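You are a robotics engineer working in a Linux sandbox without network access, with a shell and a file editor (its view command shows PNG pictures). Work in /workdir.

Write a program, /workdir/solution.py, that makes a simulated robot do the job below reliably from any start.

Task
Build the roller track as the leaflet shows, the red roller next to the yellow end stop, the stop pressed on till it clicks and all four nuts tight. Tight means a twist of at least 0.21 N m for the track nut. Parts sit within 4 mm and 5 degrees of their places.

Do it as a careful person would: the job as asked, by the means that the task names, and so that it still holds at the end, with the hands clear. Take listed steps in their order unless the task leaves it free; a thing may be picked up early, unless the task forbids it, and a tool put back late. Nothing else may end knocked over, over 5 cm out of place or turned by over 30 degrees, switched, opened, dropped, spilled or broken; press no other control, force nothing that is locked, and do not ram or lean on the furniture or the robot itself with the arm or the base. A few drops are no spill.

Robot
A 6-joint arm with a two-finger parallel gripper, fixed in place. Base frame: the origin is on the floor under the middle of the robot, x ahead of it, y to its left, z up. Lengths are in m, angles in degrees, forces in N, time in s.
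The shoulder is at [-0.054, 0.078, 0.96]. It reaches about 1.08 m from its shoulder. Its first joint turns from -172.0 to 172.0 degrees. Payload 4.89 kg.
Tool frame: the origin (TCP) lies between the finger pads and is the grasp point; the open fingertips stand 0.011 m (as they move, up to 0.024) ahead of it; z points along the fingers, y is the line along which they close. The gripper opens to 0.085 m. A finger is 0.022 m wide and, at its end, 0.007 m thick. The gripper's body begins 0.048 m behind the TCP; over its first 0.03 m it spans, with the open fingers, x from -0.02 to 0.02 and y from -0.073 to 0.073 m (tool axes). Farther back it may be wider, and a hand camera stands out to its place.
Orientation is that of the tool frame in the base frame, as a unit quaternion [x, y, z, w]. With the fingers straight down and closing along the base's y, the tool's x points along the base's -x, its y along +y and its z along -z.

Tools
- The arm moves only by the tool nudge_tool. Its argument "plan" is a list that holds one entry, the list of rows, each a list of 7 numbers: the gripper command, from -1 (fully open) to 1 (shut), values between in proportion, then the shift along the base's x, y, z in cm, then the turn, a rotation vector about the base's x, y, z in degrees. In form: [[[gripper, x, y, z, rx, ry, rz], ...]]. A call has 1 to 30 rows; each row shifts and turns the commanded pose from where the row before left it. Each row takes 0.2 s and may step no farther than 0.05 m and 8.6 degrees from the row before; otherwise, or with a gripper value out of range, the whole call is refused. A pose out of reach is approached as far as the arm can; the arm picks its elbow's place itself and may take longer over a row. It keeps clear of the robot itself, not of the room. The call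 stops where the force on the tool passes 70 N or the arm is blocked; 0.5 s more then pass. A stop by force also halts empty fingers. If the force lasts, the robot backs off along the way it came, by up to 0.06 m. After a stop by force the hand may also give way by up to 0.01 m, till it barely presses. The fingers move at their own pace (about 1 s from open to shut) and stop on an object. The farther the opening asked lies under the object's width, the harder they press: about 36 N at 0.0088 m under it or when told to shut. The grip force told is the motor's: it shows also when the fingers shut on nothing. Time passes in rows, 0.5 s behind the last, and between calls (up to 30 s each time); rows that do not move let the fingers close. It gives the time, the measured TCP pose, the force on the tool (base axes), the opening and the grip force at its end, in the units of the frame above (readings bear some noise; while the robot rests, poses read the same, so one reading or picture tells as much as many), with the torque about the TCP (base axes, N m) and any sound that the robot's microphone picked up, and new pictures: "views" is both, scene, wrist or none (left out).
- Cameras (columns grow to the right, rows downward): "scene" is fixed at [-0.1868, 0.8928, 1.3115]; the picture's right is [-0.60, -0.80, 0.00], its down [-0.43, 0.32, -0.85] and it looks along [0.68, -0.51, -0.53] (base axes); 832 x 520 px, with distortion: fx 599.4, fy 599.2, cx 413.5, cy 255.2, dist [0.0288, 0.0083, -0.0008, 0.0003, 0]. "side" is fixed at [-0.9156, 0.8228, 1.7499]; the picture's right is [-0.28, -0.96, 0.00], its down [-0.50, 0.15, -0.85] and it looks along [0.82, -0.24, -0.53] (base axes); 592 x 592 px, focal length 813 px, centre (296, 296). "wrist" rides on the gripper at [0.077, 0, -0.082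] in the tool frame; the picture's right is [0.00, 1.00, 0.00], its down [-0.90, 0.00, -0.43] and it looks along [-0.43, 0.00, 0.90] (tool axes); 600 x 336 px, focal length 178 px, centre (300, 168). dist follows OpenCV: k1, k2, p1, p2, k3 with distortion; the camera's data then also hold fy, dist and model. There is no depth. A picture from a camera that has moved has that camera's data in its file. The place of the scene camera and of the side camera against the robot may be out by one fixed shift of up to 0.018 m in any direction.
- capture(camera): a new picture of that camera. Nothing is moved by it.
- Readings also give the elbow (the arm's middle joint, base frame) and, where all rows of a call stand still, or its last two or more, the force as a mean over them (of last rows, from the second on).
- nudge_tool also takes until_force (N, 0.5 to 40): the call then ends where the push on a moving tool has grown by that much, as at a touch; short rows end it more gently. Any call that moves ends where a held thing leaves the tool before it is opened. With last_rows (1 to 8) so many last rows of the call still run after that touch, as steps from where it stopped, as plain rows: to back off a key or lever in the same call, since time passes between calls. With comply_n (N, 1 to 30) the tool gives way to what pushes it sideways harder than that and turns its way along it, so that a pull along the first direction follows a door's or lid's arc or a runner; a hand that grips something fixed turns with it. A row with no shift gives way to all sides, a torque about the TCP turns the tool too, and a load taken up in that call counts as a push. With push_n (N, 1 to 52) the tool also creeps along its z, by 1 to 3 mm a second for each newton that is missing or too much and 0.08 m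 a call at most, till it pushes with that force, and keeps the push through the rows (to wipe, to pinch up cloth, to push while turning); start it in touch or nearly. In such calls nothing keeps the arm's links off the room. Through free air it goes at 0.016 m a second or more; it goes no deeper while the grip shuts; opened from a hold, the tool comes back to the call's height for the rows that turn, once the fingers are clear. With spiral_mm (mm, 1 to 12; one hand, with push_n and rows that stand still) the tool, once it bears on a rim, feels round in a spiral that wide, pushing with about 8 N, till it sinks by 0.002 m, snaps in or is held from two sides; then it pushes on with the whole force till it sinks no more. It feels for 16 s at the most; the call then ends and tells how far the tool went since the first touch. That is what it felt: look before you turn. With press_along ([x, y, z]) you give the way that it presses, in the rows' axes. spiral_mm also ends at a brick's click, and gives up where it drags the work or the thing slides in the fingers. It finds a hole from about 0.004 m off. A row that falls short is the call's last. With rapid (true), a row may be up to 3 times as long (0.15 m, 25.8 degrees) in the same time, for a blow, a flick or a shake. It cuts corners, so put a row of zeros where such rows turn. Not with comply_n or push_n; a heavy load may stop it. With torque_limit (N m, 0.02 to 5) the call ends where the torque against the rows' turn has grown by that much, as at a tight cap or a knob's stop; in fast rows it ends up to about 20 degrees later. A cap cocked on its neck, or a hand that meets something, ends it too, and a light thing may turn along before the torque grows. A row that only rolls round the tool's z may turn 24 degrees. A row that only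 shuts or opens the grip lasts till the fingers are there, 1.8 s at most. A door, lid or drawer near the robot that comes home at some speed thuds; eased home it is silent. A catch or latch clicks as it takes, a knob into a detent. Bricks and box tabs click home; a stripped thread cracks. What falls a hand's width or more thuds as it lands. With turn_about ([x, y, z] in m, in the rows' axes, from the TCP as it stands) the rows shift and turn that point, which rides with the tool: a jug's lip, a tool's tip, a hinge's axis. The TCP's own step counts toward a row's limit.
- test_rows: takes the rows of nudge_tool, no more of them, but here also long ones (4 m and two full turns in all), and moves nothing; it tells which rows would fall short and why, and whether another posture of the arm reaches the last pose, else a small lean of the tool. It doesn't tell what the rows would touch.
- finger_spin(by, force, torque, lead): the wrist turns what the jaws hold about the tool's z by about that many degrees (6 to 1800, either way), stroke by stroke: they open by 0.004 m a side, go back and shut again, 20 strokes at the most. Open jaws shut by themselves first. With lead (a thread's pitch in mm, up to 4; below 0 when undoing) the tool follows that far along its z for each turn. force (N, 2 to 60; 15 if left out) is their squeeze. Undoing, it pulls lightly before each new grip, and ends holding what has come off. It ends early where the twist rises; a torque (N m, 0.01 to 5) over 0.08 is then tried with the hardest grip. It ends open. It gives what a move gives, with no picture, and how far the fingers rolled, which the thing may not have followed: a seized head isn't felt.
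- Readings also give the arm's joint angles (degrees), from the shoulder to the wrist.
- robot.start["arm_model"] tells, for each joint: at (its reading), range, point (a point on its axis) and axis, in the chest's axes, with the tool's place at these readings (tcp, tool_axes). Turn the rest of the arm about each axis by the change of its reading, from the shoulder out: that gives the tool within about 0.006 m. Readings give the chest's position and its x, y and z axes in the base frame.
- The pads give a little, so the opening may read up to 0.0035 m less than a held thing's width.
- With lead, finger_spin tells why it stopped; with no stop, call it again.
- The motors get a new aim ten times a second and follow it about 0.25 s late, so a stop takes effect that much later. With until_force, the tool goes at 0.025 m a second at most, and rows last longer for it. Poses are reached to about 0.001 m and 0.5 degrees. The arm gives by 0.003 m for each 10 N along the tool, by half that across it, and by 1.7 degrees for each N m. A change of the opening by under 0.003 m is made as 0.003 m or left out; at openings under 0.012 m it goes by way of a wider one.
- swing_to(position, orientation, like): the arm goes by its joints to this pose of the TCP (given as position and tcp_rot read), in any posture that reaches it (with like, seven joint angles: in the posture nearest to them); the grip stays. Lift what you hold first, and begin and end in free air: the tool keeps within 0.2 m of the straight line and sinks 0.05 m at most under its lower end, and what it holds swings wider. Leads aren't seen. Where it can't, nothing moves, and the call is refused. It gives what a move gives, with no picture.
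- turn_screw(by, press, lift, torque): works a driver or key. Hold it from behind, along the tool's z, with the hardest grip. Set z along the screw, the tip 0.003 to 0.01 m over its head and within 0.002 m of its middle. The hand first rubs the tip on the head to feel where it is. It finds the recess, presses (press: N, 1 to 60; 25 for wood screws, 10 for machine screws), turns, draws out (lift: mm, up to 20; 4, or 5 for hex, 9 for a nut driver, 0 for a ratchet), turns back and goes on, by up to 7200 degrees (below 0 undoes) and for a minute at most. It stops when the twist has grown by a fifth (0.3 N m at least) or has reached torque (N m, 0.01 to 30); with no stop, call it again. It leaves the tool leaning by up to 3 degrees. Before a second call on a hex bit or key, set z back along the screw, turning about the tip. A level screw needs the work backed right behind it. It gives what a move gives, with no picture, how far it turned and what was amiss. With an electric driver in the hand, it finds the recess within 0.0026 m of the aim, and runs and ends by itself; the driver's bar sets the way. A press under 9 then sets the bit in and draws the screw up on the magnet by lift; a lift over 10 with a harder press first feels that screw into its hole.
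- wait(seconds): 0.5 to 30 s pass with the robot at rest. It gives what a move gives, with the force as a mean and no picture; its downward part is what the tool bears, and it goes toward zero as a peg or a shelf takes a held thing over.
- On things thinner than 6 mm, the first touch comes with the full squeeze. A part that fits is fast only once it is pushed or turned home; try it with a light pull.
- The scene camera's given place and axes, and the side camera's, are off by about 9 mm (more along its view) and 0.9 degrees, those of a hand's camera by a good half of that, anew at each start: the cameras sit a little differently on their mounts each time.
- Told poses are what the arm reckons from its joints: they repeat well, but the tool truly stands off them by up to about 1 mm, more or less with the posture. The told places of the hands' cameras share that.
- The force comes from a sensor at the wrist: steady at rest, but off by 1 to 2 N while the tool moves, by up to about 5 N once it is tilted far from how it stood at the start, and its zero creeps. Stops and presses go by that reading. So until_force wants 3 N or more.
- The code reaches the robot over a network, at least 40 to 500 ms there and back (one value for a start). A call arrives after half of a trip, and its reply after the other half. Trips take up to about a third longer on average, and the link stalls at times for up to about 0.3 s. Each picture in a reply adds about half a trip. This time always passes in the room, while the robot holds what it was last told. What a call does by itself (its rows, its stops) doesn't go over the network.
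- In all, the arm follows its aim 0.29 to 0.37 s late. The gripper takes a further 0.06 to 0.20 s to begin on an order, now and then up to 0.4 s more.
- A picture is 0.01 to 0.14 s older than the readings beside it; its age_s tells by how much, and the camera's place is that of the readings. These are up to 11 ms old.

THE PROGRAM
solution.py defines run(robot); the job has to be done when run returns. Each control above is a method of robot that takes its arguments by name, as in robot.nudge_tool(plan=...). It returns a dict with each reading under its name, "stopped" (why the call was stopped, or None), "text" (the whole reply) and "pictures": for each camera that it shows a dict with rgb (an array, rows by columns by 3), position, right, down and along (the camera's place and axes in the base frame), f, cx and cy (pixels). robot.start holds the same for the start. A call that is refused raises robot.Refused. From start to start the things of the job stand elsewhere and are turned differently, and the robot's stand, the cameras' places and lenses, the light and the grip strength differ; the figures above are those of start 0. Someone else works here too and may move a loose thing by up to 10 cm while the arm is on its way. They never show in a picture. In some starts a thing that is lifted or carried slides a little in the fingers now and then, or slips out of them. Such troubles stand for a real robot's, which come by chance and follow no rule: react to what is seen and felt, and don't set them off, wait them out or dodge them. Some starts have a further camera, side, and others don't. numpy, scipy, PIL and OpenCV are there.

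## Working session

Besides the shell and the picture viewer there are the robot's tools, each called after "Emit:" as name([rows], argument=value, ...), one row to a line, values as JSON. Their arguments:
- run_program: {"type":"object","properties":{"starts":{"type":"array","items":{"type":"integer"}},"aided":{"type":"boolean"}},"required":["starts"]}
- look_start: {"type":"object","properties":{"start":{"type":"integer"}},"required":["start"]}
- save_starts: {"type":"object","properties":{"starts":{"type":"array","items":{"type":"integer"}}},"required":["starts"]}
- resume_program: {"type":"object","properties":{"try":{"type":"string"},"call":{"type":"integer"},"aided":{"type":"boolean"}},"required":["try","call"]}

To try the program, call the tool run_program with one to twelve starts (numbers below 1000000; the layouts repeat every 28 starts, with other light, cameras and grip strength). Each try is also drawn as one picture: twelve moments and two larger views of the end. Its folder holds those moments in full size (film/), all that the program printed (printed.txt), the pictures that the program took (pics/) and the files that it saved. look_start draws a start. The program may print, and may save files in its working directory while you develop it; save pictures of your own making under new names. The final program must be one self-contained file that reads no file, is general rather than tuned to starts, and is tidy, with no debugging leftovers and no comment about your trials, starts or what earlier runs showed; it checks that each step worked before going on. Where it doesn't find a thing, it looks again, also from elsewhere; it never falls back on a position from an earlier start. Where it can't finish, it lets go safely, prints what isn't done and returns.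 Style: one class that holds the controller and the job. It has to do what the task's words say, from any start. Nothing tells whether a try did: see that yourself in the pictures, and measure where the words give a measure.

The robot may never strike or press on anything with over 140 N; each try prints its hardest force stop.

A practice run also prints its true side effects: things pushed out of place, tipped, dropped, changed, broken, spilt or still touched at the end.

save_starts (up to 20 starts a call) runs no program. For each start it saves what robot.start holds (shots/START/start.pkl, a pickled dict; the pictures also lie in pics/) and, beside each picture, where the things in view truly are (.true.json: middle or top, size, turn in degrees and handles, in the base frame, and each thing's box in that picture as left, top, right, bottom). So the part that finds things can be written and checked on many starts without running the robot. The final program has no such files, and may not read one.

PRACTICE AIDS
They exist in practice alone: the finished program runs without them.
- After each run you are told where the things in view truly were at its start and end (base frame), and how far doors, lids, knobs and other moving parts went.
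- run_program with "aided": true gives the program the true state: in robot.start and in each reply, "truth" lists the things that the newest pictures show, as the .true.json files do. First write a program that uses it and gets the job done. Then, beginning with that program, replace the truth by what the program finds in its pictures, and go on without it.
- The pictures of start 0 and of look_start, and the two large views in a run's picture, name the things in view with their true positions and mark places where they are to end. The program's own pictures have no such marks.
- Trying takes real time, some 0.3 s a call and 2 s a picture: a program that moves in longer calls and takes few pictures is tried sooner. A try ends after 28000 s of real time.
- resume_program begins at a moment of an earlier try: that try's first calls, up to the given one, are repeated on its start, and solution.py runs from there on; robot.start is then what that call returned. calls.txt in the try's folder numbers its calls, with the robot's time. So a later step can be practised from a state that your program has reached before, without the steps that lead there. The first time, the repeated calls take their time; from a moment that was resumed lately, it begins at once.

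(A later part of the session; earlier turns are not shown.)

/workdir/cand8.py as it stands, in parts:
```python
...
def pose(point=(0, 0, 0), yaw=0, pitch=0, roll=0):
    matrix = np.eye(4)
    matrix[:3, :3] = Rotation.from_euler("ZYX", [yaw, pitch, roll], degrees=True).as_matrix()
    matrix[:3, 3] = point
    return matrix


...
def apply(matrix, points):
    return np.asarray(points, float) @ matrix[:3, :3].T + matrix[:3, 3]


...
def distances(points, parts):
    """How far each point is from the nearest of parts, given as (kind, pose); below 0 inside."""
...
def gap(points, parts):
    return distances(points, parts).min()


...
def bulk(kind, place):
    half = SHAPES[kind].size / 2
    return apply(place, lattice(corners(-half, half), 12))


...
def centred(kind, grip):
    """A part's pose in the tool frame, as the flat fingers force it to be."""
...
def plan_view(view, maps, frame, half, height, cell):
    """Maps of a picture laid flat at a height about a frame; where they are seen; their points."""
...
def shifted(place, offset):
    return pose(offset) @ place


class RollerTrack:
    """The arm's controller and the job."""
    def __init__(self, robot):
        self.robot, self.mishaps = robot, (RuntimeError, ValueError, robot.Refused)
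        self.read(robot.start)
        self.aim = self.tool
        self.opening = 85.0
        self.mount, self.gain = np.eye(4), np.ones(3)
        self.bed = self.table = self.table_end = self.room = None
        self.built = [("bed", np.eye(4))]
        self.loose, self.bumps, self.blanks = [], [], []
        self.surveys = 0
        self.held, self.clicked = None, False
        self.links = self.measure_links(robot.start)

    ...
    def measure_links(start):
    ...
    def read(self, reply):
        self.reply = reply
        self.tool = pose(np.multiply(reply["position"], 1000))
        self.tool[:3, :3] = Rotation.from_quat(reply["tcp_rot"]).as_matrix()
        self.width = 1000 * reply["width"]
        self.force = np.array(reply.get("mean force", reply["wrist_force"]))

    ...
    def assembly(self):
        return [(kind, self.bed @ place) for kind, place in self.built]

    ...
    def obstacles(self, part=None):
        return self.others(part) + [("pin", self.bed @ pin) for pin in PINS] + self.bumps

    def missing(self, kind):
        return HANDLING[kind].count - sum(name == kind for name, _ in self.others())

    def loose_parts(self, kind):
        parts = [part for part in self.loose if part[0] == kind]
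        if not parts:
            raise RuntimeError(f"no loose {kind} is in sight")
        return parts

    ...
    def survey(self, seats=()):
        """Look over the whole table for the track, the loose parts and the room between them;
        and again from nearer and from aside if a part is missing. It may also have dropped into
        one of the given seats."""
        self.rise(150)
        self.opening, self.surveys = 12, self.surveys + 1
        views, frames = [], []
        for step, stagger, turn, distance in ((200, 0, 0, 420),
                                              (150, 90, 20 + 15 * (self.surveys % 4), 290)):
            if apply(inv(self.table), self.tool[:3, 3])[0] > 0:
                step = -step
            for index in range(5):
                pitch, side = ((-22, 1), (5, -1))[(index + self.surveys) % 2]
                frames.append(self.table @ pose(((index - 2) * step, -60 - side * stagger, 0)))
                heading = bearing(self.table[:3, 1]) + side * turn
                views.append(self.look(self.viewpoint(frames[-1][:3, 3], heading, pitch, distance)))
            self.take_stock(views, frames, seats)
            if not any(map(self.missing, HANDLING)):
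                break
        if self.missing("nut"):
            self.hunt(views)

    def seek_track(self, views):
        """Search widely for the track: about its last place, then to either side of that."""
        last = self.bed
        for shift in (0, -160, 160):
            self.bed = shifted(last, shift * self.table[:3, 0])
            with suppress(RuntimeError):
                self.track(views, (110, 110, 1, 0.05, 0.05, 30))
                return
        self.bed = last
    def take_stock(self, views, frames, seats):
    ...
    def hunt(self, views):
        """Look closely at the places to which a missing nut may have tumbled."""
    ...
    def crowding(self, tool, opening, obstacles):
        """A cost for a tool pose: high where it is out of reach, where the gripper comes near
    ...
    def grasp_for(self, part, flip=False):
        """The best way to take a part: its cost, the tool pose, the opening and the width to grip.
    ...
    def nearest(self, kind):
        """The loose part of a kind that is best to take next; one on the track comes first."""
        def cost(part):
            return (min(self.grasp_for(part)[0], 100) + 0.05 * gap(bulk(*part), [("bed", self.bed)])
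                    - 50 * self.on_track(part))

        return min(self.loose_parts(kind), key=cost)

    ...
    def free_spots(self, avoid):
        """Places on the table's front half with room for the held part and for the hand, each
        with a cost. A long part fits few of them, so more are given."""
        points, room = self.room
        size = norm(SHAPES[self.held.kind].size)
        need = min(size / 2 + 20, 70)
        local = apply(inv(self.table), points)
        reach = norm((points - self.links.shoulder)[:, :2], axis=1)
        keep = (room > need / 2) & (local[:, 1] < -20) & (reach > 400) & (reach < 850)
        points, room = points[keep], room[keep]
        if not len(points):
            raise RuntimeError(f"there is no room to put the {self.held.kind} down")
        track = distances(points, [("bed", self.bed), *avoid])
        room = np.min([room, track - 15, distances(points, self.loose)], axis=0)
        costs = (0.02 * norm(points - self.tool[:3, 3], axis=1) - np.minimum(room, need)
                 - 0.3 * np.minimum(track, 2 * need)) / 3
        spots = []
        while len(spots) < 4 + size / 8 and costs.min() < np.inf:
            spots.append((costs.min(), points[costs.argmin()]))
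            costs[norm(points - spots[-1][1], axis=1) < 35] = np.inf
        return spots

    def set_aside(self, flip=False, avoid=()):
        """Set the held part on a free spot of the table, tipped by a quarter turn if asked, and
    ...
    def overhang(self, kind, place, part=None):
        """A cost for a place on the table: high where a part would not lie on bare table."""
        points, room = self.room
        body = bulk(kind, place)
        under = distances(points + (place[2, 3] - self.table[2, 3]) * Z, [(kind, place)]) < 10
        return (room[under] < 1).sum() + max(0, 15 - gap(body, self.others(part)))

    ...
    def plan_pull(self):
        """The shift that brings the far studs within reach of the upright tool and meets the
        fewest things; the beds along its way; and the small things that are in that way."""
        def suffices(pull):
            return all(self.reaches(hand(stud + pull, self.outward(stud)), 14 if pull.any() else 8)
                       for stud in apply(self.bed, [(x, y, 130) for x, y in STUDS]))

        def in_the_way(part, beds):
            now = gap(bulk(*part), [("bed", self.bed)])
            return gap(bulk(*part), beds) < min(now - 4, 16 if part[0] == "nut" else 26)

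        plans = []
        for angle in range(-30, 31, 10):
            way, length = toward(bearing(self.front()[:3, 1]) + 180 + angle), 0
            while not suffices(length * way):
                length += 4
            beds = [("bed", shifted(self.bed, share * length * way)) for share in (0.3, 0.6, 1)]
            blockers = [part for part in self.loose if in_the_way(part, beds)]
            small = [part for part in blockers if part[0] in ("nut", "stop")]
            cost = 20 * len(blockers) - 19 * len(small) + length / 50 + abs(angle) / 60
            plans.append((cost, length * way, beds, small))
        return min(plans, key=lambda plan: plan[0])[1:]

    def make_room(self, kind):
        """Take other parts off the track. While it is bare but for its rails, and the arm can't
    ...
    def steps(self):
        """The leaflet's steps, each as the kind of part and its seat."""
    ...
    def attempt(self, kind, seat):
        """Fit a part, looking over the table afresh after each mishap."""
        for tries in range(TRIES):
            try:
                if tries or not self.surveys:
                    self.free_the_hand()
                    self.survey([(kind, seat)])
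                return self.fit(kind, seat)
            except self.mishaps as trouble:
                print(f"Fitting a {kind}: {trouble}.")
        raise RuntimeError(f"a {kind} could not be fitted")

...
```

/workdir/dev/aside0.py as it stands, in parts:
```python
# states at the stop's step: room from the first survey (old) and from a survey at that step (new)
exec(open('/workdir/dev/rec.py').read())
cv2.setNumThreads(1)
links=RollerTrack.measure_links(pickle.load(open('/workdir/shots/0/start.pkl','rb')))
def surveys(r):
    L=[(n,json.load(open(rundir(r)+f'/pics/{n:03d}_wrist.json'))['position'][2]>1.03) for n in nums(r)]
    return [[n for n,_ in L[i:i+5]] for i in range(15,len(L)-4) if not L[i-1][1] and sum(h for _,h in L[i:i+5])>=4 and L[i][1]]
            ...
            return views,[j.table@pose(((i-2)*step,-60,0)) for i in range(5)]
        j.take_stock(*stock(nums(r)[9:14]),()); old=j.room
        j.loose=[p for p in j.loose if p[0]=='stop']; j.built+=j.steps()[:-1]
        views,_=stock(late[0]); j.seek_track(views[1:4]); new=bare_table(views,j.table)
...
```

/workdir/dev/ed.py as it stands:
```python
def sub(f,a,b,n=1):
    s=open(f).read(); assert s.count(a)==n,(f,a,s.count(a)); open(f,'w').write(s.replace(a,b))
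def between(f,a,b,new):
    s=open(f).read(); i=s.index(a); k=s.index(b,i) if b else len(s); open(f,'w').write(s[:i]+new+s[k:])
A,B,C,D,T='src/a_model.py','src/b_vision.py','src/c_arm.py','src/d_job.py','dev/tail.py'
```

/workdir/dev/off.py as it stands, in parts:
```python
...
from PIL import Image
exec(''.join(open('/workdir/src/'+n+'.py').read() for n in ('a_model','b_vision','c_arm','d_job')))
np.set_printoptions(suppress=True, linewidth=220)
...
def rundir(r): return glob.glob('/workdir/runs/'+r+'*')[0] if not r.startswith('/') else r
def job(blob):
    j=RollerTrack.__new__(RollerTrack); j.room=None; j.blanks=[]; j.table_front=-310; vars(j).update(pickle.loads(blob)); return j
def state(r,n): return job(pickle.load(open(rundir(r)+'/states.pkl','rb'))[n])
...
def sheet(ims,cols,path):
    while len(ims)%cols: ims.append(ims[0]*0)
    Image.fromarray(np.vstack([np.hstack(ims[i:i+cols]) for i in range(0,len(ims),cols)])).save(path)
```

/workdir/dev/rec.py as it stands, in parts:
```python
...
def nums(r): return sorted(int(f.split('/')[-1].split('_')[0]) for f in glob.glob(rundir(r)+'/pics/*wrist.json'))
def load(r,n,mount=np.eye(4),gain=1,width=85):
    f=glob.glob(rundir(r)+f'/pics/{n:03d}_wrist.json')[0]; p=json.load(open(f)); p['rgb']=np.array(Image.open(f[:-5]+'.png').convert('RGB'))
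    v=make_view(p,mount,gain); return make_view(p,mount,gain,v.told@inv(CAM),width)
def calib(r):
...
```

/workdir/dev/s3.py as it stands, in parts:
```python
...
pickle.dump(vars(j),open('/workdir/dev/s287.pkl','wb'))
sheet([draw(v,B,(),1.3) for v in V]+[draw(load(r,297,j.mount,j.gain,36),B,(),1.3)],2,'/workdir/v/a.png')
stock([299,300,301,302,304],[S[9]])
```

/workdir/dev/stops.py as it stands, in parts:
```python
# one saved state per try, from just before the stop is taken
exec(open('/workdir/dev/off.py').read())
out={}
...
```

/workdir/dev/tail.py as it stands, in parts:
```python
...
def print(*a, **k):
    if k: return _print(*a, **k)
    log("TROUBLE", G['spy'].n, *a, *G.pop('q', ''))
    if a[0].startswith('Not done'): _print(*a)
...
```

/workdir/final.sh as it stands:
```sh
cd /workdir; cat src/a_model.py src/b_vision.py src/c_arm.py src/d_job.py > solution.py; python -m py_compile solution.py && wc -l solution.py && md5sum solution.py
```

```bash
cd /workdir && cat > dev/aside.py <<'E'
# where the stop is set down while it is tipped: distance to the front edge, and costs
exec(open('/workdir/dev/off.py').read())
cv2.setNumThreads(1)
S={**pickle.load(open('/workdir/dev/as1.pkl','rb')),**pickle.load(open('/workdir/dev/as2.pkl','rb'))}
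def front(j,room):
    L=apply(inv(j.table),room[0][room[1]>6]); return np.median([L[abs(L[:,0]-x)<8,1].min() for x in range(-450,451,50)])
def put_down(self,place):
    self.tool=self.aim=place@inv(self.held.grip); self.last=self.crowding(self.tool,self.held.opening,self.obstacles())+self.overhang('stop',place)
    part=('stop',place); self.held=None; self.loose.append(part); return part
RollerTrack.put_down=put_down
def play(j,roll):
    part=j.loose[0]; log=[]
    for step in range(6):
        place=part[1]
        if abs(place[2,1])<.7:
            if step==1 and roll: place[:]=place@pose(roll=180)
            if place[2,2]>.7: return log,j.grasp_for(part)[0]
        flip=j.grasp_for(part,True)[0]<12
        cost,tool,opening,width=j.grasp_for(part,flip); j.tool=j.aim=tool; j.loose=[]
        j.held=SimpleNamespace(kind='stop',grip=centred('stop',inv(tool)@place),askew=False,opening=opening,width=width-4); j.held.home=tool@j.held.grip
        part=j.set_aside(flip); log.append((apply(inv(j.table),part[1][:3,3])[:2],flip,j.last,gap(bulk(*part),j.assembly())))
    return log,999
which=sys.argv[1]; D=[]; ims=[]; N=[]
for r,(blob,old,new) in S.items():
    line=r[-3:]
    for roll in (0,1):
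        j=job(blob); j.room=old if which=='old' else new; f=front(j,new); log,c=play(j,roll)
        D+=[p[1]-f for p,*_ in log]; N.append(len(log))
        line+='  | '+' '.join(f"({p[0]:.0f},{p[1]-f:.0f}{'' if fl else ' NOFLIP'} c{cc:.0f} g{g:.0f})" for p,fl,cc,g in log)+f' end{c:.0f}'
    if len(sys.argv)>2: print(line,'front',round(f))
    im=np.zeros((200,330,3),np.uint8); L=apply(inv(j.table),j.room[0]); px=lambda p:(int(165+p[0]/4),int(90-p[1]/4))
    for p,v in zip(L,j.room[1]):
        if v>0: cv2.circle(im,px(p),1,(int(min(255,60+2*v)),)*3,-1)
    for p,*_ in log: cv2.circle(im,px(p),5,(255,0,0),-1)
    cv2.putText(im,r[-3:],(2,14),0,.5,(0,255,0),1); ims.append(im)
D=np.array(D); print(which,'set-downs',len(D),'edge distance quartiles',np.percentile(D,[0,25,50,75,100]).round(),'under 100 mm:',(D<100).sum(),'most',max(N))
sheet(ims,4,f'/workdir/v/{which}.png')
E
(python dev/aside.py old v > v/o1.txt 2>&1 &); time python dev/aside.py new > v/o2.txt 2>&1; while pgrep -f dev/aside.py >/dev/null; do sleep 2; done; cat v/o1.txt v/o2.txt | cut -c1-200
```

```text
228  | (-281,1 c0 g119) (-527,25 c0 g360) end1  | (-281,1 c0 g119) (-527,25 c0 g360) end1 front -264
254  | (-280,67 c0 g112) (-281,75 c0 g132) end1  | (-280,67 c0 g112) (-304,64 c0 g157) end1 front -264
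240  | (-305,71 c0 g159) (-329,72 c0 g202) end1  | (-305,71 c0 g159) (-305,71 c0 g180) end1 front -264
241  | (-279,19 c0 g99) (-531,35 c0 g349) end2  | (-279,19 c0 g99) (-531,35 c0 g349) end2 front -264
243  | (-265,76 c0 g109) (-289,78 c0 g140) end1  | (-265,76 c0 g109) (-273,77 c0 g124) end1 front -272
245  | (-304,84 c0 g125) (-328,75 c0 g165) end1  | (-304,84 c0 g125) (-304,84 c0 g142) end1 front -256
247  | (294,67 NOFLIP c0 g90) (294,67 c0 g110) (294,67 c0 g132) end1  | (294,67 NOFLIP c0 g90) (294,67 c0 g110) (294,67 c0 g132) end1 front -272
248  | (-221,57 c0 g106) (-221,57 c0 g113) end1  | (-221,57 c0 g106) (-221,57 c0 g113) end1 front -264
250  | (-285,70 NOFLIP c0 g111) (-301,94 c0 g116) (-325,77 c0 g163) end1  | (-285,70 NOFLIP c0 g111) (-301,94 c0 g116) (-325,77 c0 g163) end1 front -248
253  | (-252,93 NOFLIP c0 g91) (-252,93 c0 g110) (-252,93 c0 g126) end1  | (-252,93 NOFLIP c0 g91) (-252,93 c0 g110) (-252,93 c0 g126) end1 front -272
284  | (-298,9 c0 g134) (-528,36 c0 g361) end1  | (-298,9 c0 g134) (-528,36 c0 g361) end1 front -272
290  | (195,73 c0 g63) (195,73 c0 g64) end1  | (195,73 c0 g63) (195,73 c0 g64) end1 front -264
292  | (-280,40 c0 g114) (-304,38 c0 g159) end1  | (-280,40 c0 g114) (-281,48 c0 g134) end1 front -272
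295  | (-264,73 c0 g146) (-264,81 c0 g164) end1  | (-264,73 c0 g146) (-287,63 c0 g193) end1 front -272
306  | (-286,77 NOFLIP c0 g111) (-303,101 c0 g116) (-326,85 c0 g163) end1  | (-286,77 NOFLIP c0 g111) (-303,101 c0 g116) (-326,85 c0 g163) end1 front -248
307  | (299,66 c0 g110) (355,76 c0 g170) end1  | (299,66 c0 g110) (387,77 c0 g200) end1 front -264
314  | (-301,69 c0 g135) (-301,69 c0 g156) end1  | (-301,69 c0 g135) (-301,69 c0 g156) end1 front -256
317  | (-303,65 c0 g166) (-326,61 c0 g211) end1  | (-303,65 c0 g166) (-303,65 c0 g188) end1 front -264
319  | (-305,67 c0 g110) (-329,69 c0 g154) end1  | (-305,67 c0 g110) (-305,67 c0 g132) end1 front -256
old set-downs 84 edge distance quartiles [  1.  63.  69.  77. 101.] under 100 mm: 82 most 3
new set-downs 84 edge distance quartiles [ 56.  64.  64.  80. 216.] under 100 mm: 76 most 3
real	3m15.539s
user	2m57.300s
sys	0m11.312s
```

View /workdir/v/new.png

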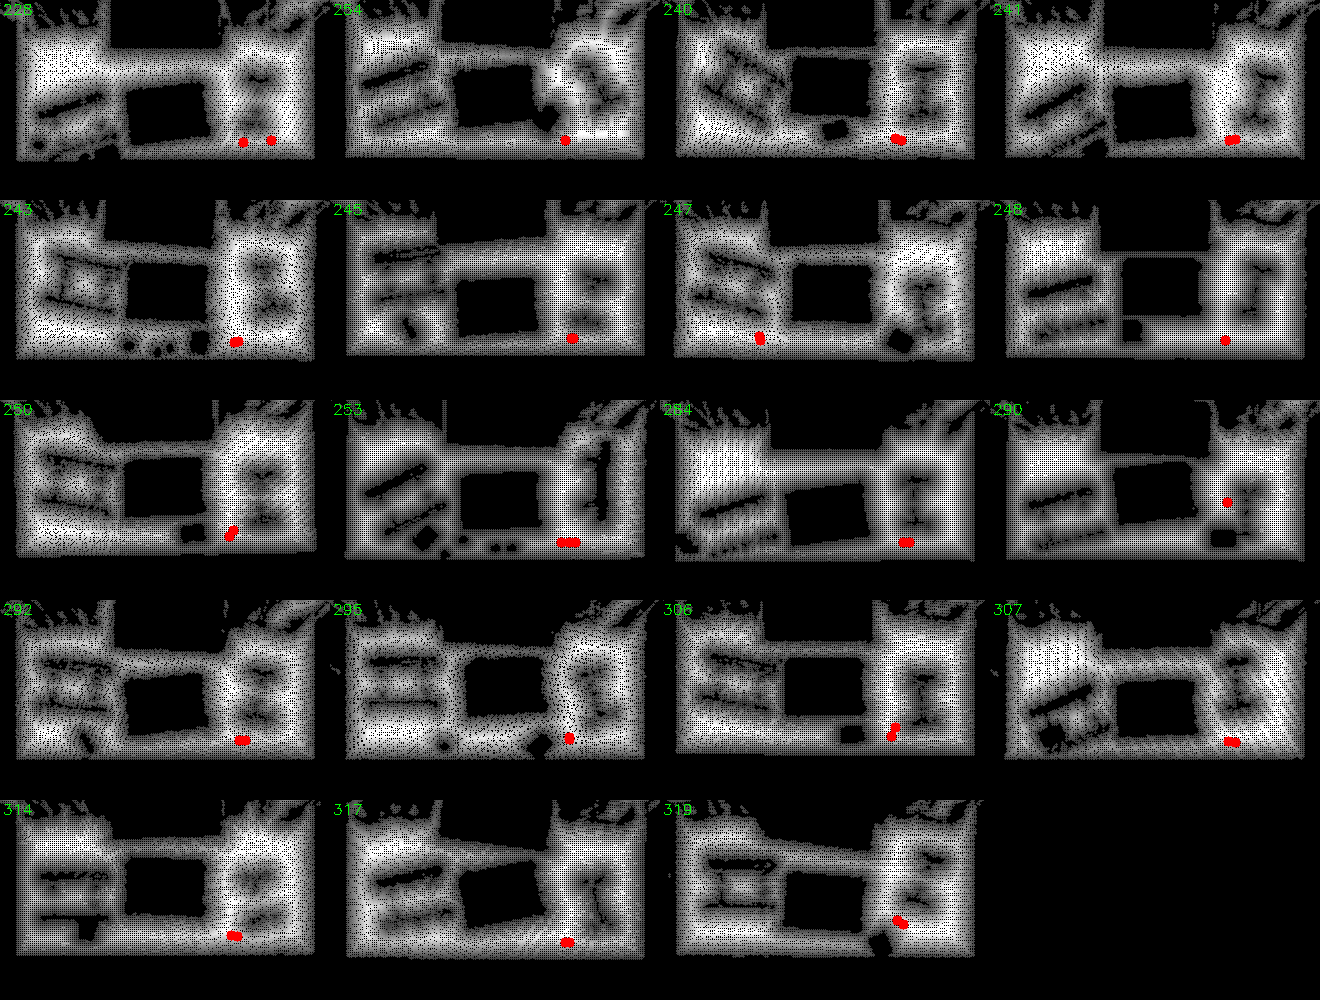

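View /workdir/v/old.png

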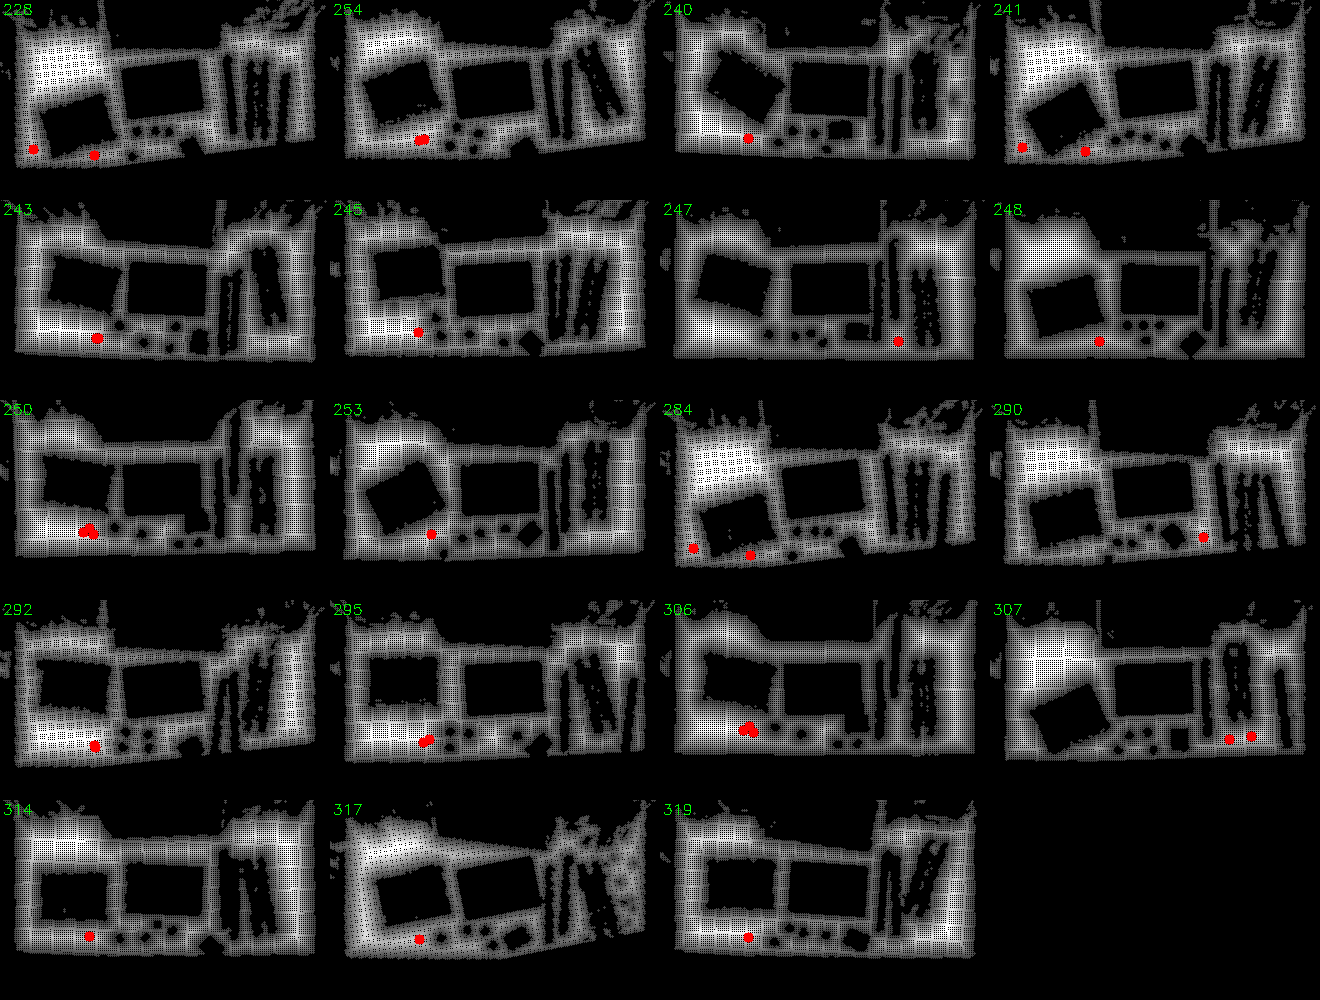

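```bash
cd /workdir && python - <<'E'
exec(open('dev/ed.py').read())
sub(D,'''        """Places on the table's front half with room for the held part and for the hand, each
        with a cost. A long part fits few of them, so more are given."""
''','''        """Places on the table's front half with room for the held part and for the hand, each
        with a cost, which grows toward the edge. A long part fits few, so more are given."""
''')
sub(D,'''        points, room = points[keep], room[keep]
''','''        points, room, brink = points[keep], room[keep], np.maximum(0, -110 - local[keep, 1])
''')
sub(D,'''                 - 0.3 * np.minimum(track, 2 * need)) / 3
''','''                 - 0.3 * np.minimum(track, 2 * need) + brink * need / 200) / 3
''')
sub(D,'''        """Fit a part, looking over the table afresh after each mishap."""
''','''        """Fit a part, looking over the table afresh after each mishap; and before the stop, for
        the room that has come free to tip it in."""
''')
sub(D,'''                if tries or not self.surveys:
''','''                if tries or not self.surveys or kind == "stop":
''')
E
awk 'length>100' src/*.py
cat > dev/first0.py <<'E'
# states just after the first survey, one per layout
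exec(open('/workdir/dev/rec.py').read())
cv2.setNumThreads(1)
links=RollerTrack.measure_links(pickle.load(open('/workdir/shots/0/start.pkl','rb')))
out={}
for r in sys.argv[2:]:
    try:
        j=calib(r); j.built=[("bed",np.eye(4))]; j.loose=[]; j.bumps=[]; j.held=None; j.table_end=None; j.links=links; j.table=j.front()
        if j.plan_pull()[0].any():
            views=[load(r,n,j.mount,j.gain,12) for n in nums(r)[9:14]]
            xs=[apply(inv(j.table),v.camera[:3,3])[0] for v in views]; step=200 if xs[-1]>xs[0] else -200
            j.take_stock(views,[j.table@pose(((i-2)*step,-60,0)) for i in range(5)],()); out[r]=pickle.dumps(vars(j))
    except Exception as e: print(r,'skip',repr(e)[:80],flush=True)
pickle.dump(out,open(sys.argv[1],'wb')); print(len(out),'states')
E
(python dev/first0.py dev/first.pkl $(ls runs | grep -E '^04[45]_') 043_start292 043_start294 043_start298 043_start299 043_start309 > v/o1.txt 2>&1 &); python dev/aside.py new v > v/o2.txt 2>&1; cut -c1-150 v/o2.txt; while pgrep -f first0 >/dev/null; do sleep 2; done; tail -1 v/o1.txt
```

```text
228  | (272,168 c0 g81) (272,168 c0 g84) end1  | (272,168 c0 g81) (272,168 c0 g84) end1 front -264
254  | (328,160 c0 g138) (336,160 c0 g146) end1  | (328,160 c0 g138) (328,176 c0 g138) end1 front -264
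240  | (312,232 c0 g111) (312,240 c0 g115) end1  | (312,232 c0 g111) (312,232 c0 g116) end1 front -264
241  | (288,152 c0 g108) (288,152 c0 g109) end1  | (288,152 c0 g108) (288,152 c0 g109) end1 front -264
243  | (304,168 c0 g114) (304,176 c0 g113) end1  | (304,168 c0 g114) (320,168 c0 g129) end1 front -272
245  | (-280,160 c0 g96) (-448,144 c0 g274) end1  | (-280,160 c0 g96) (-448,144 c0 g274) end1 front -256
247  | (320,184 NOFLIP c0 g92) (320,192 c0 g114) (320,184 c0 g120) end1  | (320,184 NOFLIP c0 g92) (320,192 c0 g114) (320,184 c0 g120) end1 front -272
248  | (312,240 c0 g108) (480,192 c0 g275) end1  | (312,240 c0 g108) (480,192 c0 g275) end1 front -264
250  | (288,144 NOFLIP c0 g92) (288,144 c0 g108) (288,160 c0 g119) end1  | (288,144 NOFLIP c0 g92) (288,144 c0 g108) (288,160 c0 g119) end1 front -248
253  | (312,152 NOFLIP c0 g83) (312,152 c0 g103) (320,144 c0 g130) end1  | (312,152 NOFLIP c0 g83) (312,152 c0 g103) (320,144 c0 g130) end1 front -272
284  | (264,176 c0 g73) (264,176 c0 g76) end1  | (264,176 c0 g73) (264,176 c0 g76) end1 front -272
290  | (288,216 c0 g104) (288,216 c0 g104) end1  | (288,216 c0 g104) (288,216 c0 g104) end1 front -264
292  | (264,216 c0 g77) (264,216 c0 g82) end1  | (264,216 c0 g77) (264,216 c0 g82) end1 front -272
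295  | (320,160 c0 g92) (336,192 c0 g111) end1  | (320,160 c0 g92) (336,192 c0 g111) end1 front -272
306  | (288,160 NOFLIP c0 g105) (288,192 c0 g108) (288,200 c0 g115) end1  | (288,160 NOFLIP c0 g105) (288,192 c0 g108) (288,200 c0 g115) end1 front -2
307  | (-312,152 c0 g126) (-312,152 c0 g139) end1  | (-312,152 c0 g126) (-312,152 c0 g139) end1 front -264
314  | (288,176 c0 g108) (288,176 c0 g115) end1  | (288,176 c0 g108) (296,184 c0 g123) end1 front -256
317  | (-304,232 c0 g134) (-336,224 c0 g187) end1  | (-304,232 c0 g134) (-304,232 c0 g156) end1 front -264
319  | (288,144 c0 g113) (288,144 c0 g118) end1  | (288,144 c0 g113) (288,144 c0 g118) end1 front -256
new set-downs 84 edge distance quartiles [144. 152. 172. 192. 240.] under 100 mm: 0 most 3
Still running in the background as job /tmp/bash_jobs.1000/f73304b557d3 (pid 16369).
```

```bash
cd /workdir && while pgrep -f 'python dev/first0' >/dev/null; do sleep 2; done; tail -1 v/o1.txt; cat > dev/aside2.py <<'E'
exec(open('/workdir/dev/rec.py').read())
import re
S={**pickle.load(open('/workdir/dev/as1.pkl','rb')),**pickle.load(open('/workdir/dev/as2.pkl','rb'))}
def surveys(r):
    L=[(n,json.load(open(rundir(r)+f'/pics/{n:03d}_wrist.json'))['position'][2]>1.03) for n in nums(r)]
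    return [[n for n,_ in L[i:i+5]] for i in range(15,len(L)-4) if not L[i-1][1] and sum(h for _,h in L[i:i+5])>=4 and L[i][1]]
lines={l[:3]:l for l in open(sys.argv[1])}; ims=[]
for r,(blob,old,new) in S.items():
    j=job(blob); views=[load(r,n,j.mount,j.gain,12) for n in [s for s in surveys(r) if s[0]>380][0]]
    L=apply(inv(j.table),new[0][new[1]>6]); f=np.median([L[abs(L[:,0]-x)<8,1].min() for x in range(-450,451,50)])
    spots=[(int(a),int(b)+f) for a,b in re.findall(r'\((-?\d+),(-?\d+)',lines[r[-3:]])]
    cx=360*np.sign(spots[0][0]); fr=j.table@pose((cx,-80,0))
    fl=[plan_view(v,v.rgb,fr,(200,190),j.table[2,3]+3,1.6) for v in views]
    im=max(zip(fl,views),key=lambda t:t[0][1].mean()-abs(apply(inv(fr),t[1].camera[:3,3])[0])/1500)[0][0]
    im=np.ascontiguousarray((im*1.3).clip(0,255).astype(np.uint8)[::-1])
    for x,y in spots: cv2.circle(im,(int((x-cx+200)/1.6),int((190-(y+80))/1.6)),int(33/1.6),(255,0,0),1)
    cv2.putText(im,r[-3:],(2,14),0,.5,(0,255,0),1); ims.append(im)
sheet(ims,5,'/workdir/v/a.png')
E
cp v/o2.txt v/spots.txt; python dev/aside2.py v/spots.txt
```

```text
(no output)
```

View /workdir/v/a.png

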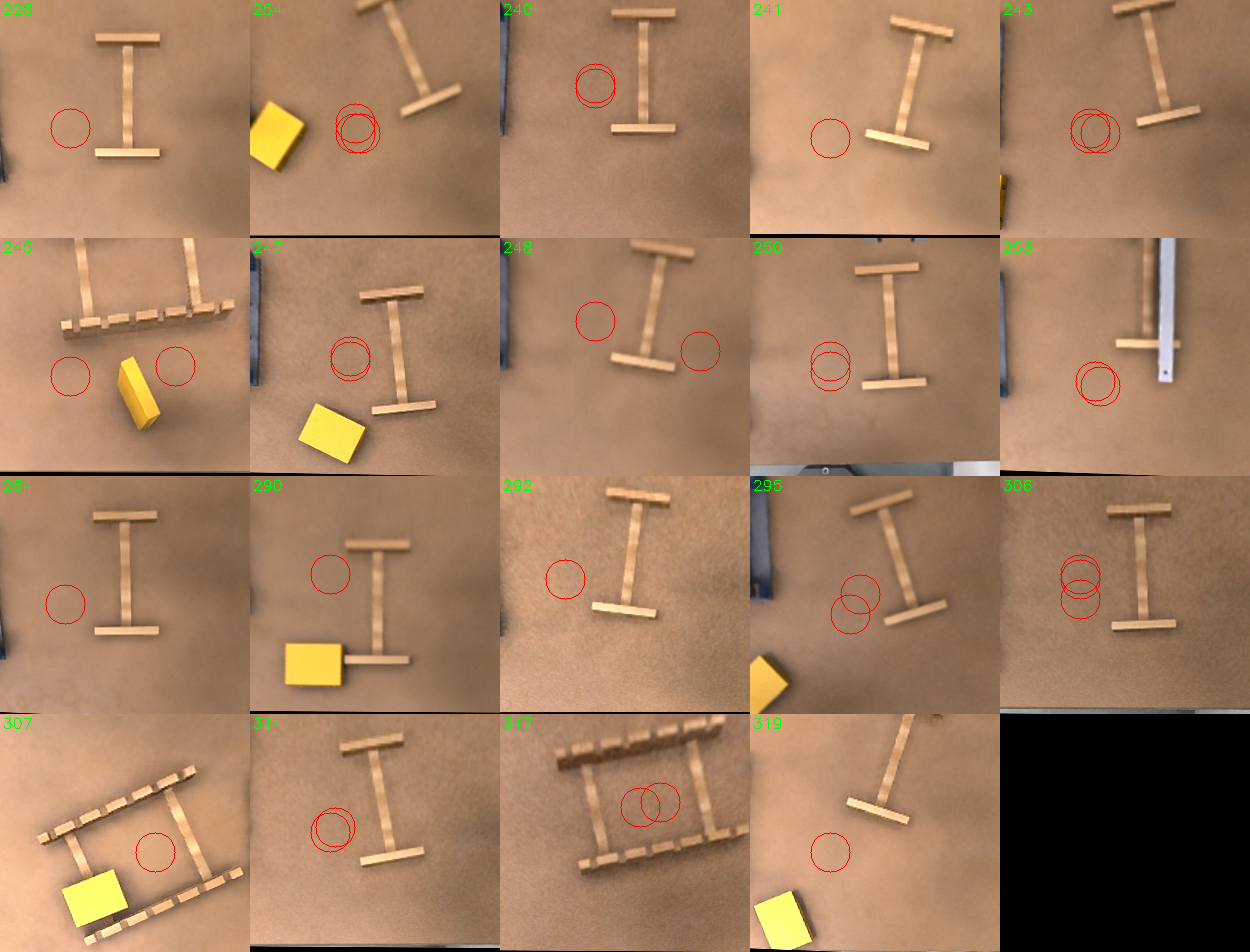

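```bash
cd /workdir && kill -- -$(cat /tmp/bash_jobs.1000/f73304b557d3/pid) 2>/dev/null; ps aux | grep -c '[p]ython dev/'; wc -l v/o1.txt; ls -la dev/first.pkl; python - <<'E'
exec(open('dev/ed.py').read())
sub(C,'''        self.loose, self.bumps, self.blanks = [], [], []
''','''        self.loose, self.racks, self.bumps, self.blanks = [], [], [], []
''')
sub(D,'''        if self.missing("nut"):
            self.hunt(views)

''','''        if self.missing("nut"):
            self.hunt(views)
        self.racks = self.racks or self.rack_places()

    def rack_places(self):
        """Where the bars and the rollers' axles lie on their racks. Once these are empty, they
        are hard to tell from the table."""
        return [("bar" if kind == "bar" else "axle", place.copy()) for kind, place in self.loose
                if kind in ("bar", "roller", "red roller")]

''')
sub(D,'''distances(points, self.loose)], axis=0)''','''distances(points, self.loose + self.racks)], axis=0)''')
sub('dev/aside0.py',"old=j.room\n","old=j.room; j.racks=j.rack_places()\n")
sub('dev/off.py',"j.blanks=[];","j.blanks=[]; j.racks=[];")
E
awk 'length>100' src/*.py
R=$(python -c "
import pickle
print(*pickle.load(open('dev/as1.pkl','rb')),*pickle.load(open('dev/as2.pkl','rb')))"); set -- $R
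python dev/aside0.py dev/as1.pkl ${@:1:10} > v/p1.txt 2>&1 & P=$!; python dev/aside0.py dev/as2.pkl ${@:11} > v/p2.txt 2>&1; wait $P; grep -c skip v/p1.txt v/p2.txt
```

```text
0
0 v/o1.txt
v/p1.txt:0
v/p2.txt:0ls: cannot access 'dev/first.pkl': No such file or directory
```

```bash
cd /workdir && cat > dev/room.py <<'E'
# spots chosen while clearing the bed's way: this version against the last one
import sys
which=sys.argv[1]
exec(open('/workdir/dev/off.py').read().replace("/workdir/src/","/workdir/"+which+"/"))
cv2.setNumThreads(1)
def put_down(self,place):
    kind=self.held.kind; self.tool=self.aim=place@inv(self.held.grip); c=self.crowding(self.tool,self.held.opening,self.obstacles())+self.overhang(kind,place)
    i=norm((self.room[0]-place[:3,3])[:,:2],axis=1).argmin(); x,y,_=apply(inv(self.table),place[:3,3])
    LOG.append(f"{kind[0]}({x:.0f},{y:.0f} r{self.room[1][i]:.0f} c{c:.0f})"); self.held=None; self.loose.append((kind,place)); return kind,place
def take(self,part,flip=False):
    kind,place=part; cost,tool,opening,width=self.grasp_for(part); self.tool=self.aim=tool; self.loose=[o for o in self.loose if o is not part]
    self.held=SimpleNamespace(kind=kind,grip=centred(kind,inv(tool)@place),askew=False,opening=opening,width=width-4); self.held.home=tool@self.held.grip
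def pull_bed(self,pull): self.bed=shifted(self.bed,pull)
RollerTrack.put_down,RollerTrack.take,RollerTrack.pull_bed=put_down,take,pull_bed
for r,blob in pickle.load(open('/workdir/dev/first.pkl','rb')).items():
    j=job(blob); LOG=[]
    if which=='src': j.racks=j.rack_places()
    j.built.append(j.steps()[0]); j.loose.remove(j.loose_parts('rail')[0]) if False else None
    first=j.nearest('rail'); j.loose=[o for o in j.loose if o is not first]
    try: j.make_room('rail')
    except RuntimeError as e: LOG.append(str(e))
    if LOG: print(r[-3:],*LOG,'| worst grasp',round(max(j.grasp_for(p)[0] for p in j.loose if p[0] in('nut','stop','rail'))),flush=True)
E
python dev/aside.py new v > v/spots.txt 2>&1 & P=$!; python dev/room.py src_bak11 > v/r1.txt 2>&1; python dev/room.py src > v/r2.txt 2>&1; wait $P; cut -d'|' -f1,2 v/spots.txt | cut -c1-110; echo OLD; cat v/r1.txt; echo NEW; cat v/r2.txt
```

```text
228  | (256,176 c0 g66) (256,176 c0 g70) end1  
254  | (328,160 c0 g138) (336,160 c0 g146) end1  
240  | (280,200 c0 g78) (280,200 c0 g86) end1  
241  | (280,160 c0 g100) (280,160 c0 g103) end1  
243  | (304,168 c0 g114) (304,176 c0 g113) end1  
245  | (256,168 c0 g67) (256,168 c0 g68) end1  
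247  | (288,184 NOFLIP c0 g60) (288,184 c0 g80) (288,184 c0 g89) end1  
248  | (288,216 c0 g82) (504,176 c0 g298) end1  
250  | (280,144 NOFLIP c0 g94) (280,176 c0 g101) (280,176 c0 g109) end1  
253  | (288,168 NOFLIP c0 g60) (288,168 c0 g77) (288,168 c0 g92) end1  
284  | (256,176 c0 g65) (256,176 c0 g68) end1  
290  | (256,232 c0 g74) (256,232 c0 g75) end1  
292  | (256,216 c0 g69) (256,216 c0 g74) end1  
295  | (312,160 c0 g84) (312,160 c0 g101) end1  
306  | (280,144 NOFLIP c0 g83) (280,176 c0 g100) (280,176 c0 g108) end1  
307  | (240,152 c0 g52) (240,152 c0 g57) end1  
314  | (272,152 c0 g93) (272,152 c0 g104) end1  
317  | (312,160 c0 g89) (312,160 c0 g96) end1  
319  | (240,160 c0 g63) (240,160 c0 g71) end1  
new set-downs 84 edge distance quartiles [144. 160. 168. 176. 232.] under 100 mm: 0 most 3
OLD
Traceback (most recent call last):
  File "/workdir/dev/room.py", line 15, in <module>
    for r,blob in pickle.load(open('/workdir/dev/first.pkl','rb')).items():
                              ~~~~^^^^^^^^^^^^^^^^^^^^^^^^^^^^^^^
FileNotFoundError: [Errno 2] No such file or directory: '/workdir/dev/first.pkl'
NEW
Traceback (most recent call last):
  File "/workdir/dev/room.py", line 15, in <module>
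    for r,blob in pickle.load(open('/workdir/dev/first.pkl','rb')).items():
                              ~~~~^^^^^^^^^^^^^^^^^^^^^^^^^^^^^^^
FileNotFoundError: [Errno 2] No such file or directory: '/workdir/dev/first.pkl'
```

```bash
cd /workdir && python - <<'E'
exec(open('dev/ed.py').read())
sub(D,'''            while not suffices(length * way):
''','''            while length < 300 and not suffices(length * way):
''')
E
grep -n "while " src/*.py; time ( python -u dev/first0.py dev/f1.pkl $(ls runs | grep -E '^044_') 043_start292 043_start294 > v/p1.txt 2>&1 & P=$!; python -u dev/first0.py dev/f2.pkl $(ls runs | grep -E '^045_') 043_start298 043_start299 043_start309 > v/p2.txt 2>&1; wait $P ); tail -qn1 v/p1.txt v/p2.txt; python -c "
import pickle
pickle.dump({**pickle.load(open('dev/f1.pkl','rb')),**pickle.load(open('dev/f2.pkl','rb'))},open('dev/first.pkl','wb'))"
```

```text
src/c_arm.py:115:            while len(path) > 27 and self.send(path[:27]):
src/d_job.py:381:        while len(spots) < 4 + size / 8 and costs.min() < np.inf:
src/d_job.py:591:        while not self.clicked:
src/d_job.py:623:            while length < 300 and not suffices(length * way):
9 states
10 states
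real	6m6.869s
user	11m0.611s
sys	0m3.204s
```

```bash
cd /workdir && python dev/room.py src_bak11 > v/r1.txt 2>&1 & P=$!; cd /workdir; python dev/room.py src > v/r2.txt 2>&1; wait $P; echo OLD; cat v/r1.txt; echo NEW; cat v/r2.txt
```

```text
OLD
300 s(-337,-205 r70 c0) n(-209,-163 r46 c0) n(-202,-107 r43 c0) n(-281,-204 r42 c0) | worst grasp 1
301 s(-305,-170 r70 c0) n(-279,-72 r42 c0) | worst grasp 3
303 s(293,-206 r70 c0) | worst grasp 3
305 s(303,-222 r62 c0) n(-258,-214 r42 c0) n(197,-238 r42 c0) | worst grasp 3
307 s(299,-198 r68 c0) n(-220,-239 r46 c0) n(-476,-232 r43 c0) | worst grasp 10
325 s(-248,-241 r56 c0) n(-489,-247 r44 c0) n(-520,-194 r46 c0) n(-334,-260 r36 c0) | worst grasp 3
292 n(-229,-178 r56 c0) n(-221,-257 r42 c0) | worst grasp 3
294 s(-294,-186 r60 c0) | worst grasp 3
310 n(-242,-184 r56 c0) | worst grasp 2
312 s(-236,-248 r41 c9) n(-322,-268 r40 c0) n(-505,-227 r42 c0) n(-491,-273 r36 c0) | worst grasp 4
313 n(-77,-224 r47 c0) | worst grasp 2
317 n(-75,-235 r43 c0) n(-159,-227 r48 c0) | worst grasp 3
318 s(204,-197 r68 c0) n(-19,-219 r48 c0) | worst grasp 3
319 s(-329,-187 r76 c0) n(231,-215 r50 c0) n(-238,-153 r51 c0) n(-284,-118 r41 c0) | worst grasp 3
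320 n(-234,-211 r51 c0) n(-248,-156 r62 c0) | worst grasp 3
298 n(-264,-212 r44 c0) n(40,-231 r44 c0) n(-281,-157 r80 c0) | worst grasp 3
299 n(-147,-209 r44 c0) | worst grasp 2
309 s(-290,-206 r76 c0) n(47,-222 r44 c0) n(-25,-225 r44 c0) | worst grasp 3
NEW
300 s(-498,-103 r76 c0) n(-210,-115 r42 c0) n(-434,-110 r46 c0) n(-386,-142 r48 c0) | worst grasp 1
301 s(-325,-107 r73 c0) n(-413,-104 r67 c0) | worst grasp 3
303 s(-323,-170 r78 c0) | worst grasp 3
305 s(303,-222 r62 c0) n(-503,-165 r42 c0) n(-448,-177 r44 c0) | worst grasp 3
307 s(299,-198 r68 c0) n(265,-119 r34 c0) n(-528,-130 r45 c2) | worst grasp 10
325 s(-241,-232 r56 c0) n(-209,-34 r41 c0) n(-195,-81 r30 c0) n(-522,-178 r41 c0) | worst grasp 3
292 n(-242,-139 r42 c0) n(-364,-128 r52 c0) | worst grasp 3
294 s(-310,-185 r60 c0) | worst grasp 3
310 n(-257,-130 r47 c0) | worst grasp 2
312 s(214,-109 r40 c6) n(225,-197 r43 c0) n(-518,-188 r44 c0) n(-228,-247 r42 c0) | worst grasp 3
313 n(-492,-103 r43 c0) | worst grasp 2
317 n(339,-104 r42 c0) n(-493,-106 r48 c0) | worst grasp 3
318 s(203,-189 r70 c0) n(218,-99 r43 c0) | worst grasp 3
319 s(-294,-149 r72 c0) n(-500,-104 r42 c0) n(-388,-119 r44 c0) n(-445,-124 r48 c0) | worst grasp 3
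320 n(-461,-115 r48 c0) n(-323,-132 r48 c0) | worst grasp 3
298 n(-282,-125 r48 c0) n(-338,-126 r41 c0) n(-394,-135 r44 c0) | worst grasp 3
299 n(339,-122 r44 c0) | worst grasp 2
309 s(-283,-190 r70 c0) n(-527,-106 r48 c1) n(-230,-131 r38 c0) | worst grasp 3
```

```bash
cd /workdir && python - <<'E'
exec(open('dev/ed.py').read())
sub(D,'''        with a cost, which grows toward the edge. A long part fits few, so more are given."""
''','''        with a cost. A long part fits few of them, so more are given. The last part has the table
        to itself, and is kept well away from its edges."""
''')
sub(D,'''        points, room, brink = points[keep], room[keep], np.maximum(0, -110 - local[keep, 1])
''','''        points, room, local = points[keep], room[keep], local[keep]
''')
sub(D,'''                 - 0.3 * np.minimum(track, 2 * need) + brink * need / 200) / 3
''','''                 - 0.3 * np.minimum(track, 2 * need)) / 3
        if not self.loose:
            costs += 0.12 * np.maximum(-110 - local[:, 1], abs(local[:, 0]) - 420).clip(0)
''')
E
awk 'length>100' src/*.py; python dev/aside.py new v > v/spots.txt 2>&1 & P=$!; cd /workdir; python dev/room.py src > v/r2.txt 2>&1; wait $P; diff v/r1.txt v/r2.txt; cut -d'|' -f1,2 v/spots.txt | cut -c1-100 | grep -vE '^[0-9]+  \| (\((2|3)[0-9][0-9],[0-9]+( NOFLIP)? c0 g[0-9]+\) )+end1'; sh final.sh; cp solution.py cand9.py; rm -rf src_bak12; cp -r src src_bak12; diff cand8.py cand9.py
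```

```text
1c1
< 300 s(-337,-205 r70 c0) n(-209,-163 r46 c0) n(-202,-107 r43 c0) n(-281,-204 r42 c0) | worst grasp 1
---
> 300 s(-345,-205 r75 c0) n(-209,-163 r46 c0) n(-281,-196 r44 c0) n(-202,-107 r43 c0) | worst grasp 1
8c8
< 294 s(-294,-186 r60 c0) | worst grasp 3
---
> 294 s(209,-223 r62 c0) | worst grasp 3
10c10
< 312 s(-236,-248 r41 c9) n(-322,-268 r40 c0) n(-505,-227 r42 c0) n(-491,-273 r36 c0) | worst grasp 4
---
> 312 s(-227,-255 r40 c7) n(-504,-235 r44 c0) n(-306,-266 r40 c0) n(-526,-189 r52 c0) | worst grasp 3
14c14
< 319 s(-329,-187 r76 c0) n(231,-215 r50 c0) n(-238,-153 r51 c0) n(-284,-118 r41 c0) | worst grasp 3
---
> 319 s(-329,-187 r76 c0) n(231,-215 r50 c0) n(-238,-153 r51 c0) n(-285,-126 r49 c0) | worst grasp 3
new set-downs 84 edge distance quartiles [144. 160. 168. 184. 232.] under 100 mm: 0 most 3
1830 solution.py
78040990fb28cd2e456b3e762d7f8acd  solution.py
828c828
<         self.loose, self.bumps, self.blanks = [], [], []
---
>         self.loose, self.racks, self.bumps, self.blanks = [], [], [], []
1145a1146,1152
>         self.racks = self.racks or self.rack_places()
> 
>     def rack_places(self):
>         """Where the bars and the rollers' axles lie on their racks. Once these are empty, they
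>         are hard to tell from the table."""
>         return [("bar" if kind == "bar" else "axle", place.copy()) for kind, place in self.loose
>                 if kind in ("bar", "roller", "red roller")]
1422c1429,1430
<         with a cost. A long part fits few of them, so more are given."""
---
>         with a cost. A long part fits few of them, so more are given. The last part has the table
>         to itself, and is kept well away from its edges."""
1429c1437
<         points, room = points[keep], room[keep]
---
>         points, room, local = points[keep], room[keep], local[keep]
1433c1441
<         room = np.min([room, track - 15, distances(points, self.loose)], axis=0)
---
>         room = np.min([room, track - 15, distances(points, self.loose + self.racks)], axis=0)
1435a1444,1445
>         if not self.loose:
>             costs += 0.12 * np.maximum(-110 - local[:, 1], abs(local[:, 0]) - 420).clip(0)
1679c1689
<             while not suffices(length * way):
---
>             while length < 300 and not suffices(length * way):
1779c1789,1790
<         """Fit a part, looking over the table afresh after each mishap."""
---
>         """Fit a part, looking over the table afresh after each mishap; and before the stop, for
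>         the room that has come free to tip it in."""
1782c1793
<                 if tries or not self.surveys:
---
>                 if tries or not self.surveys or kind == "stop":
```

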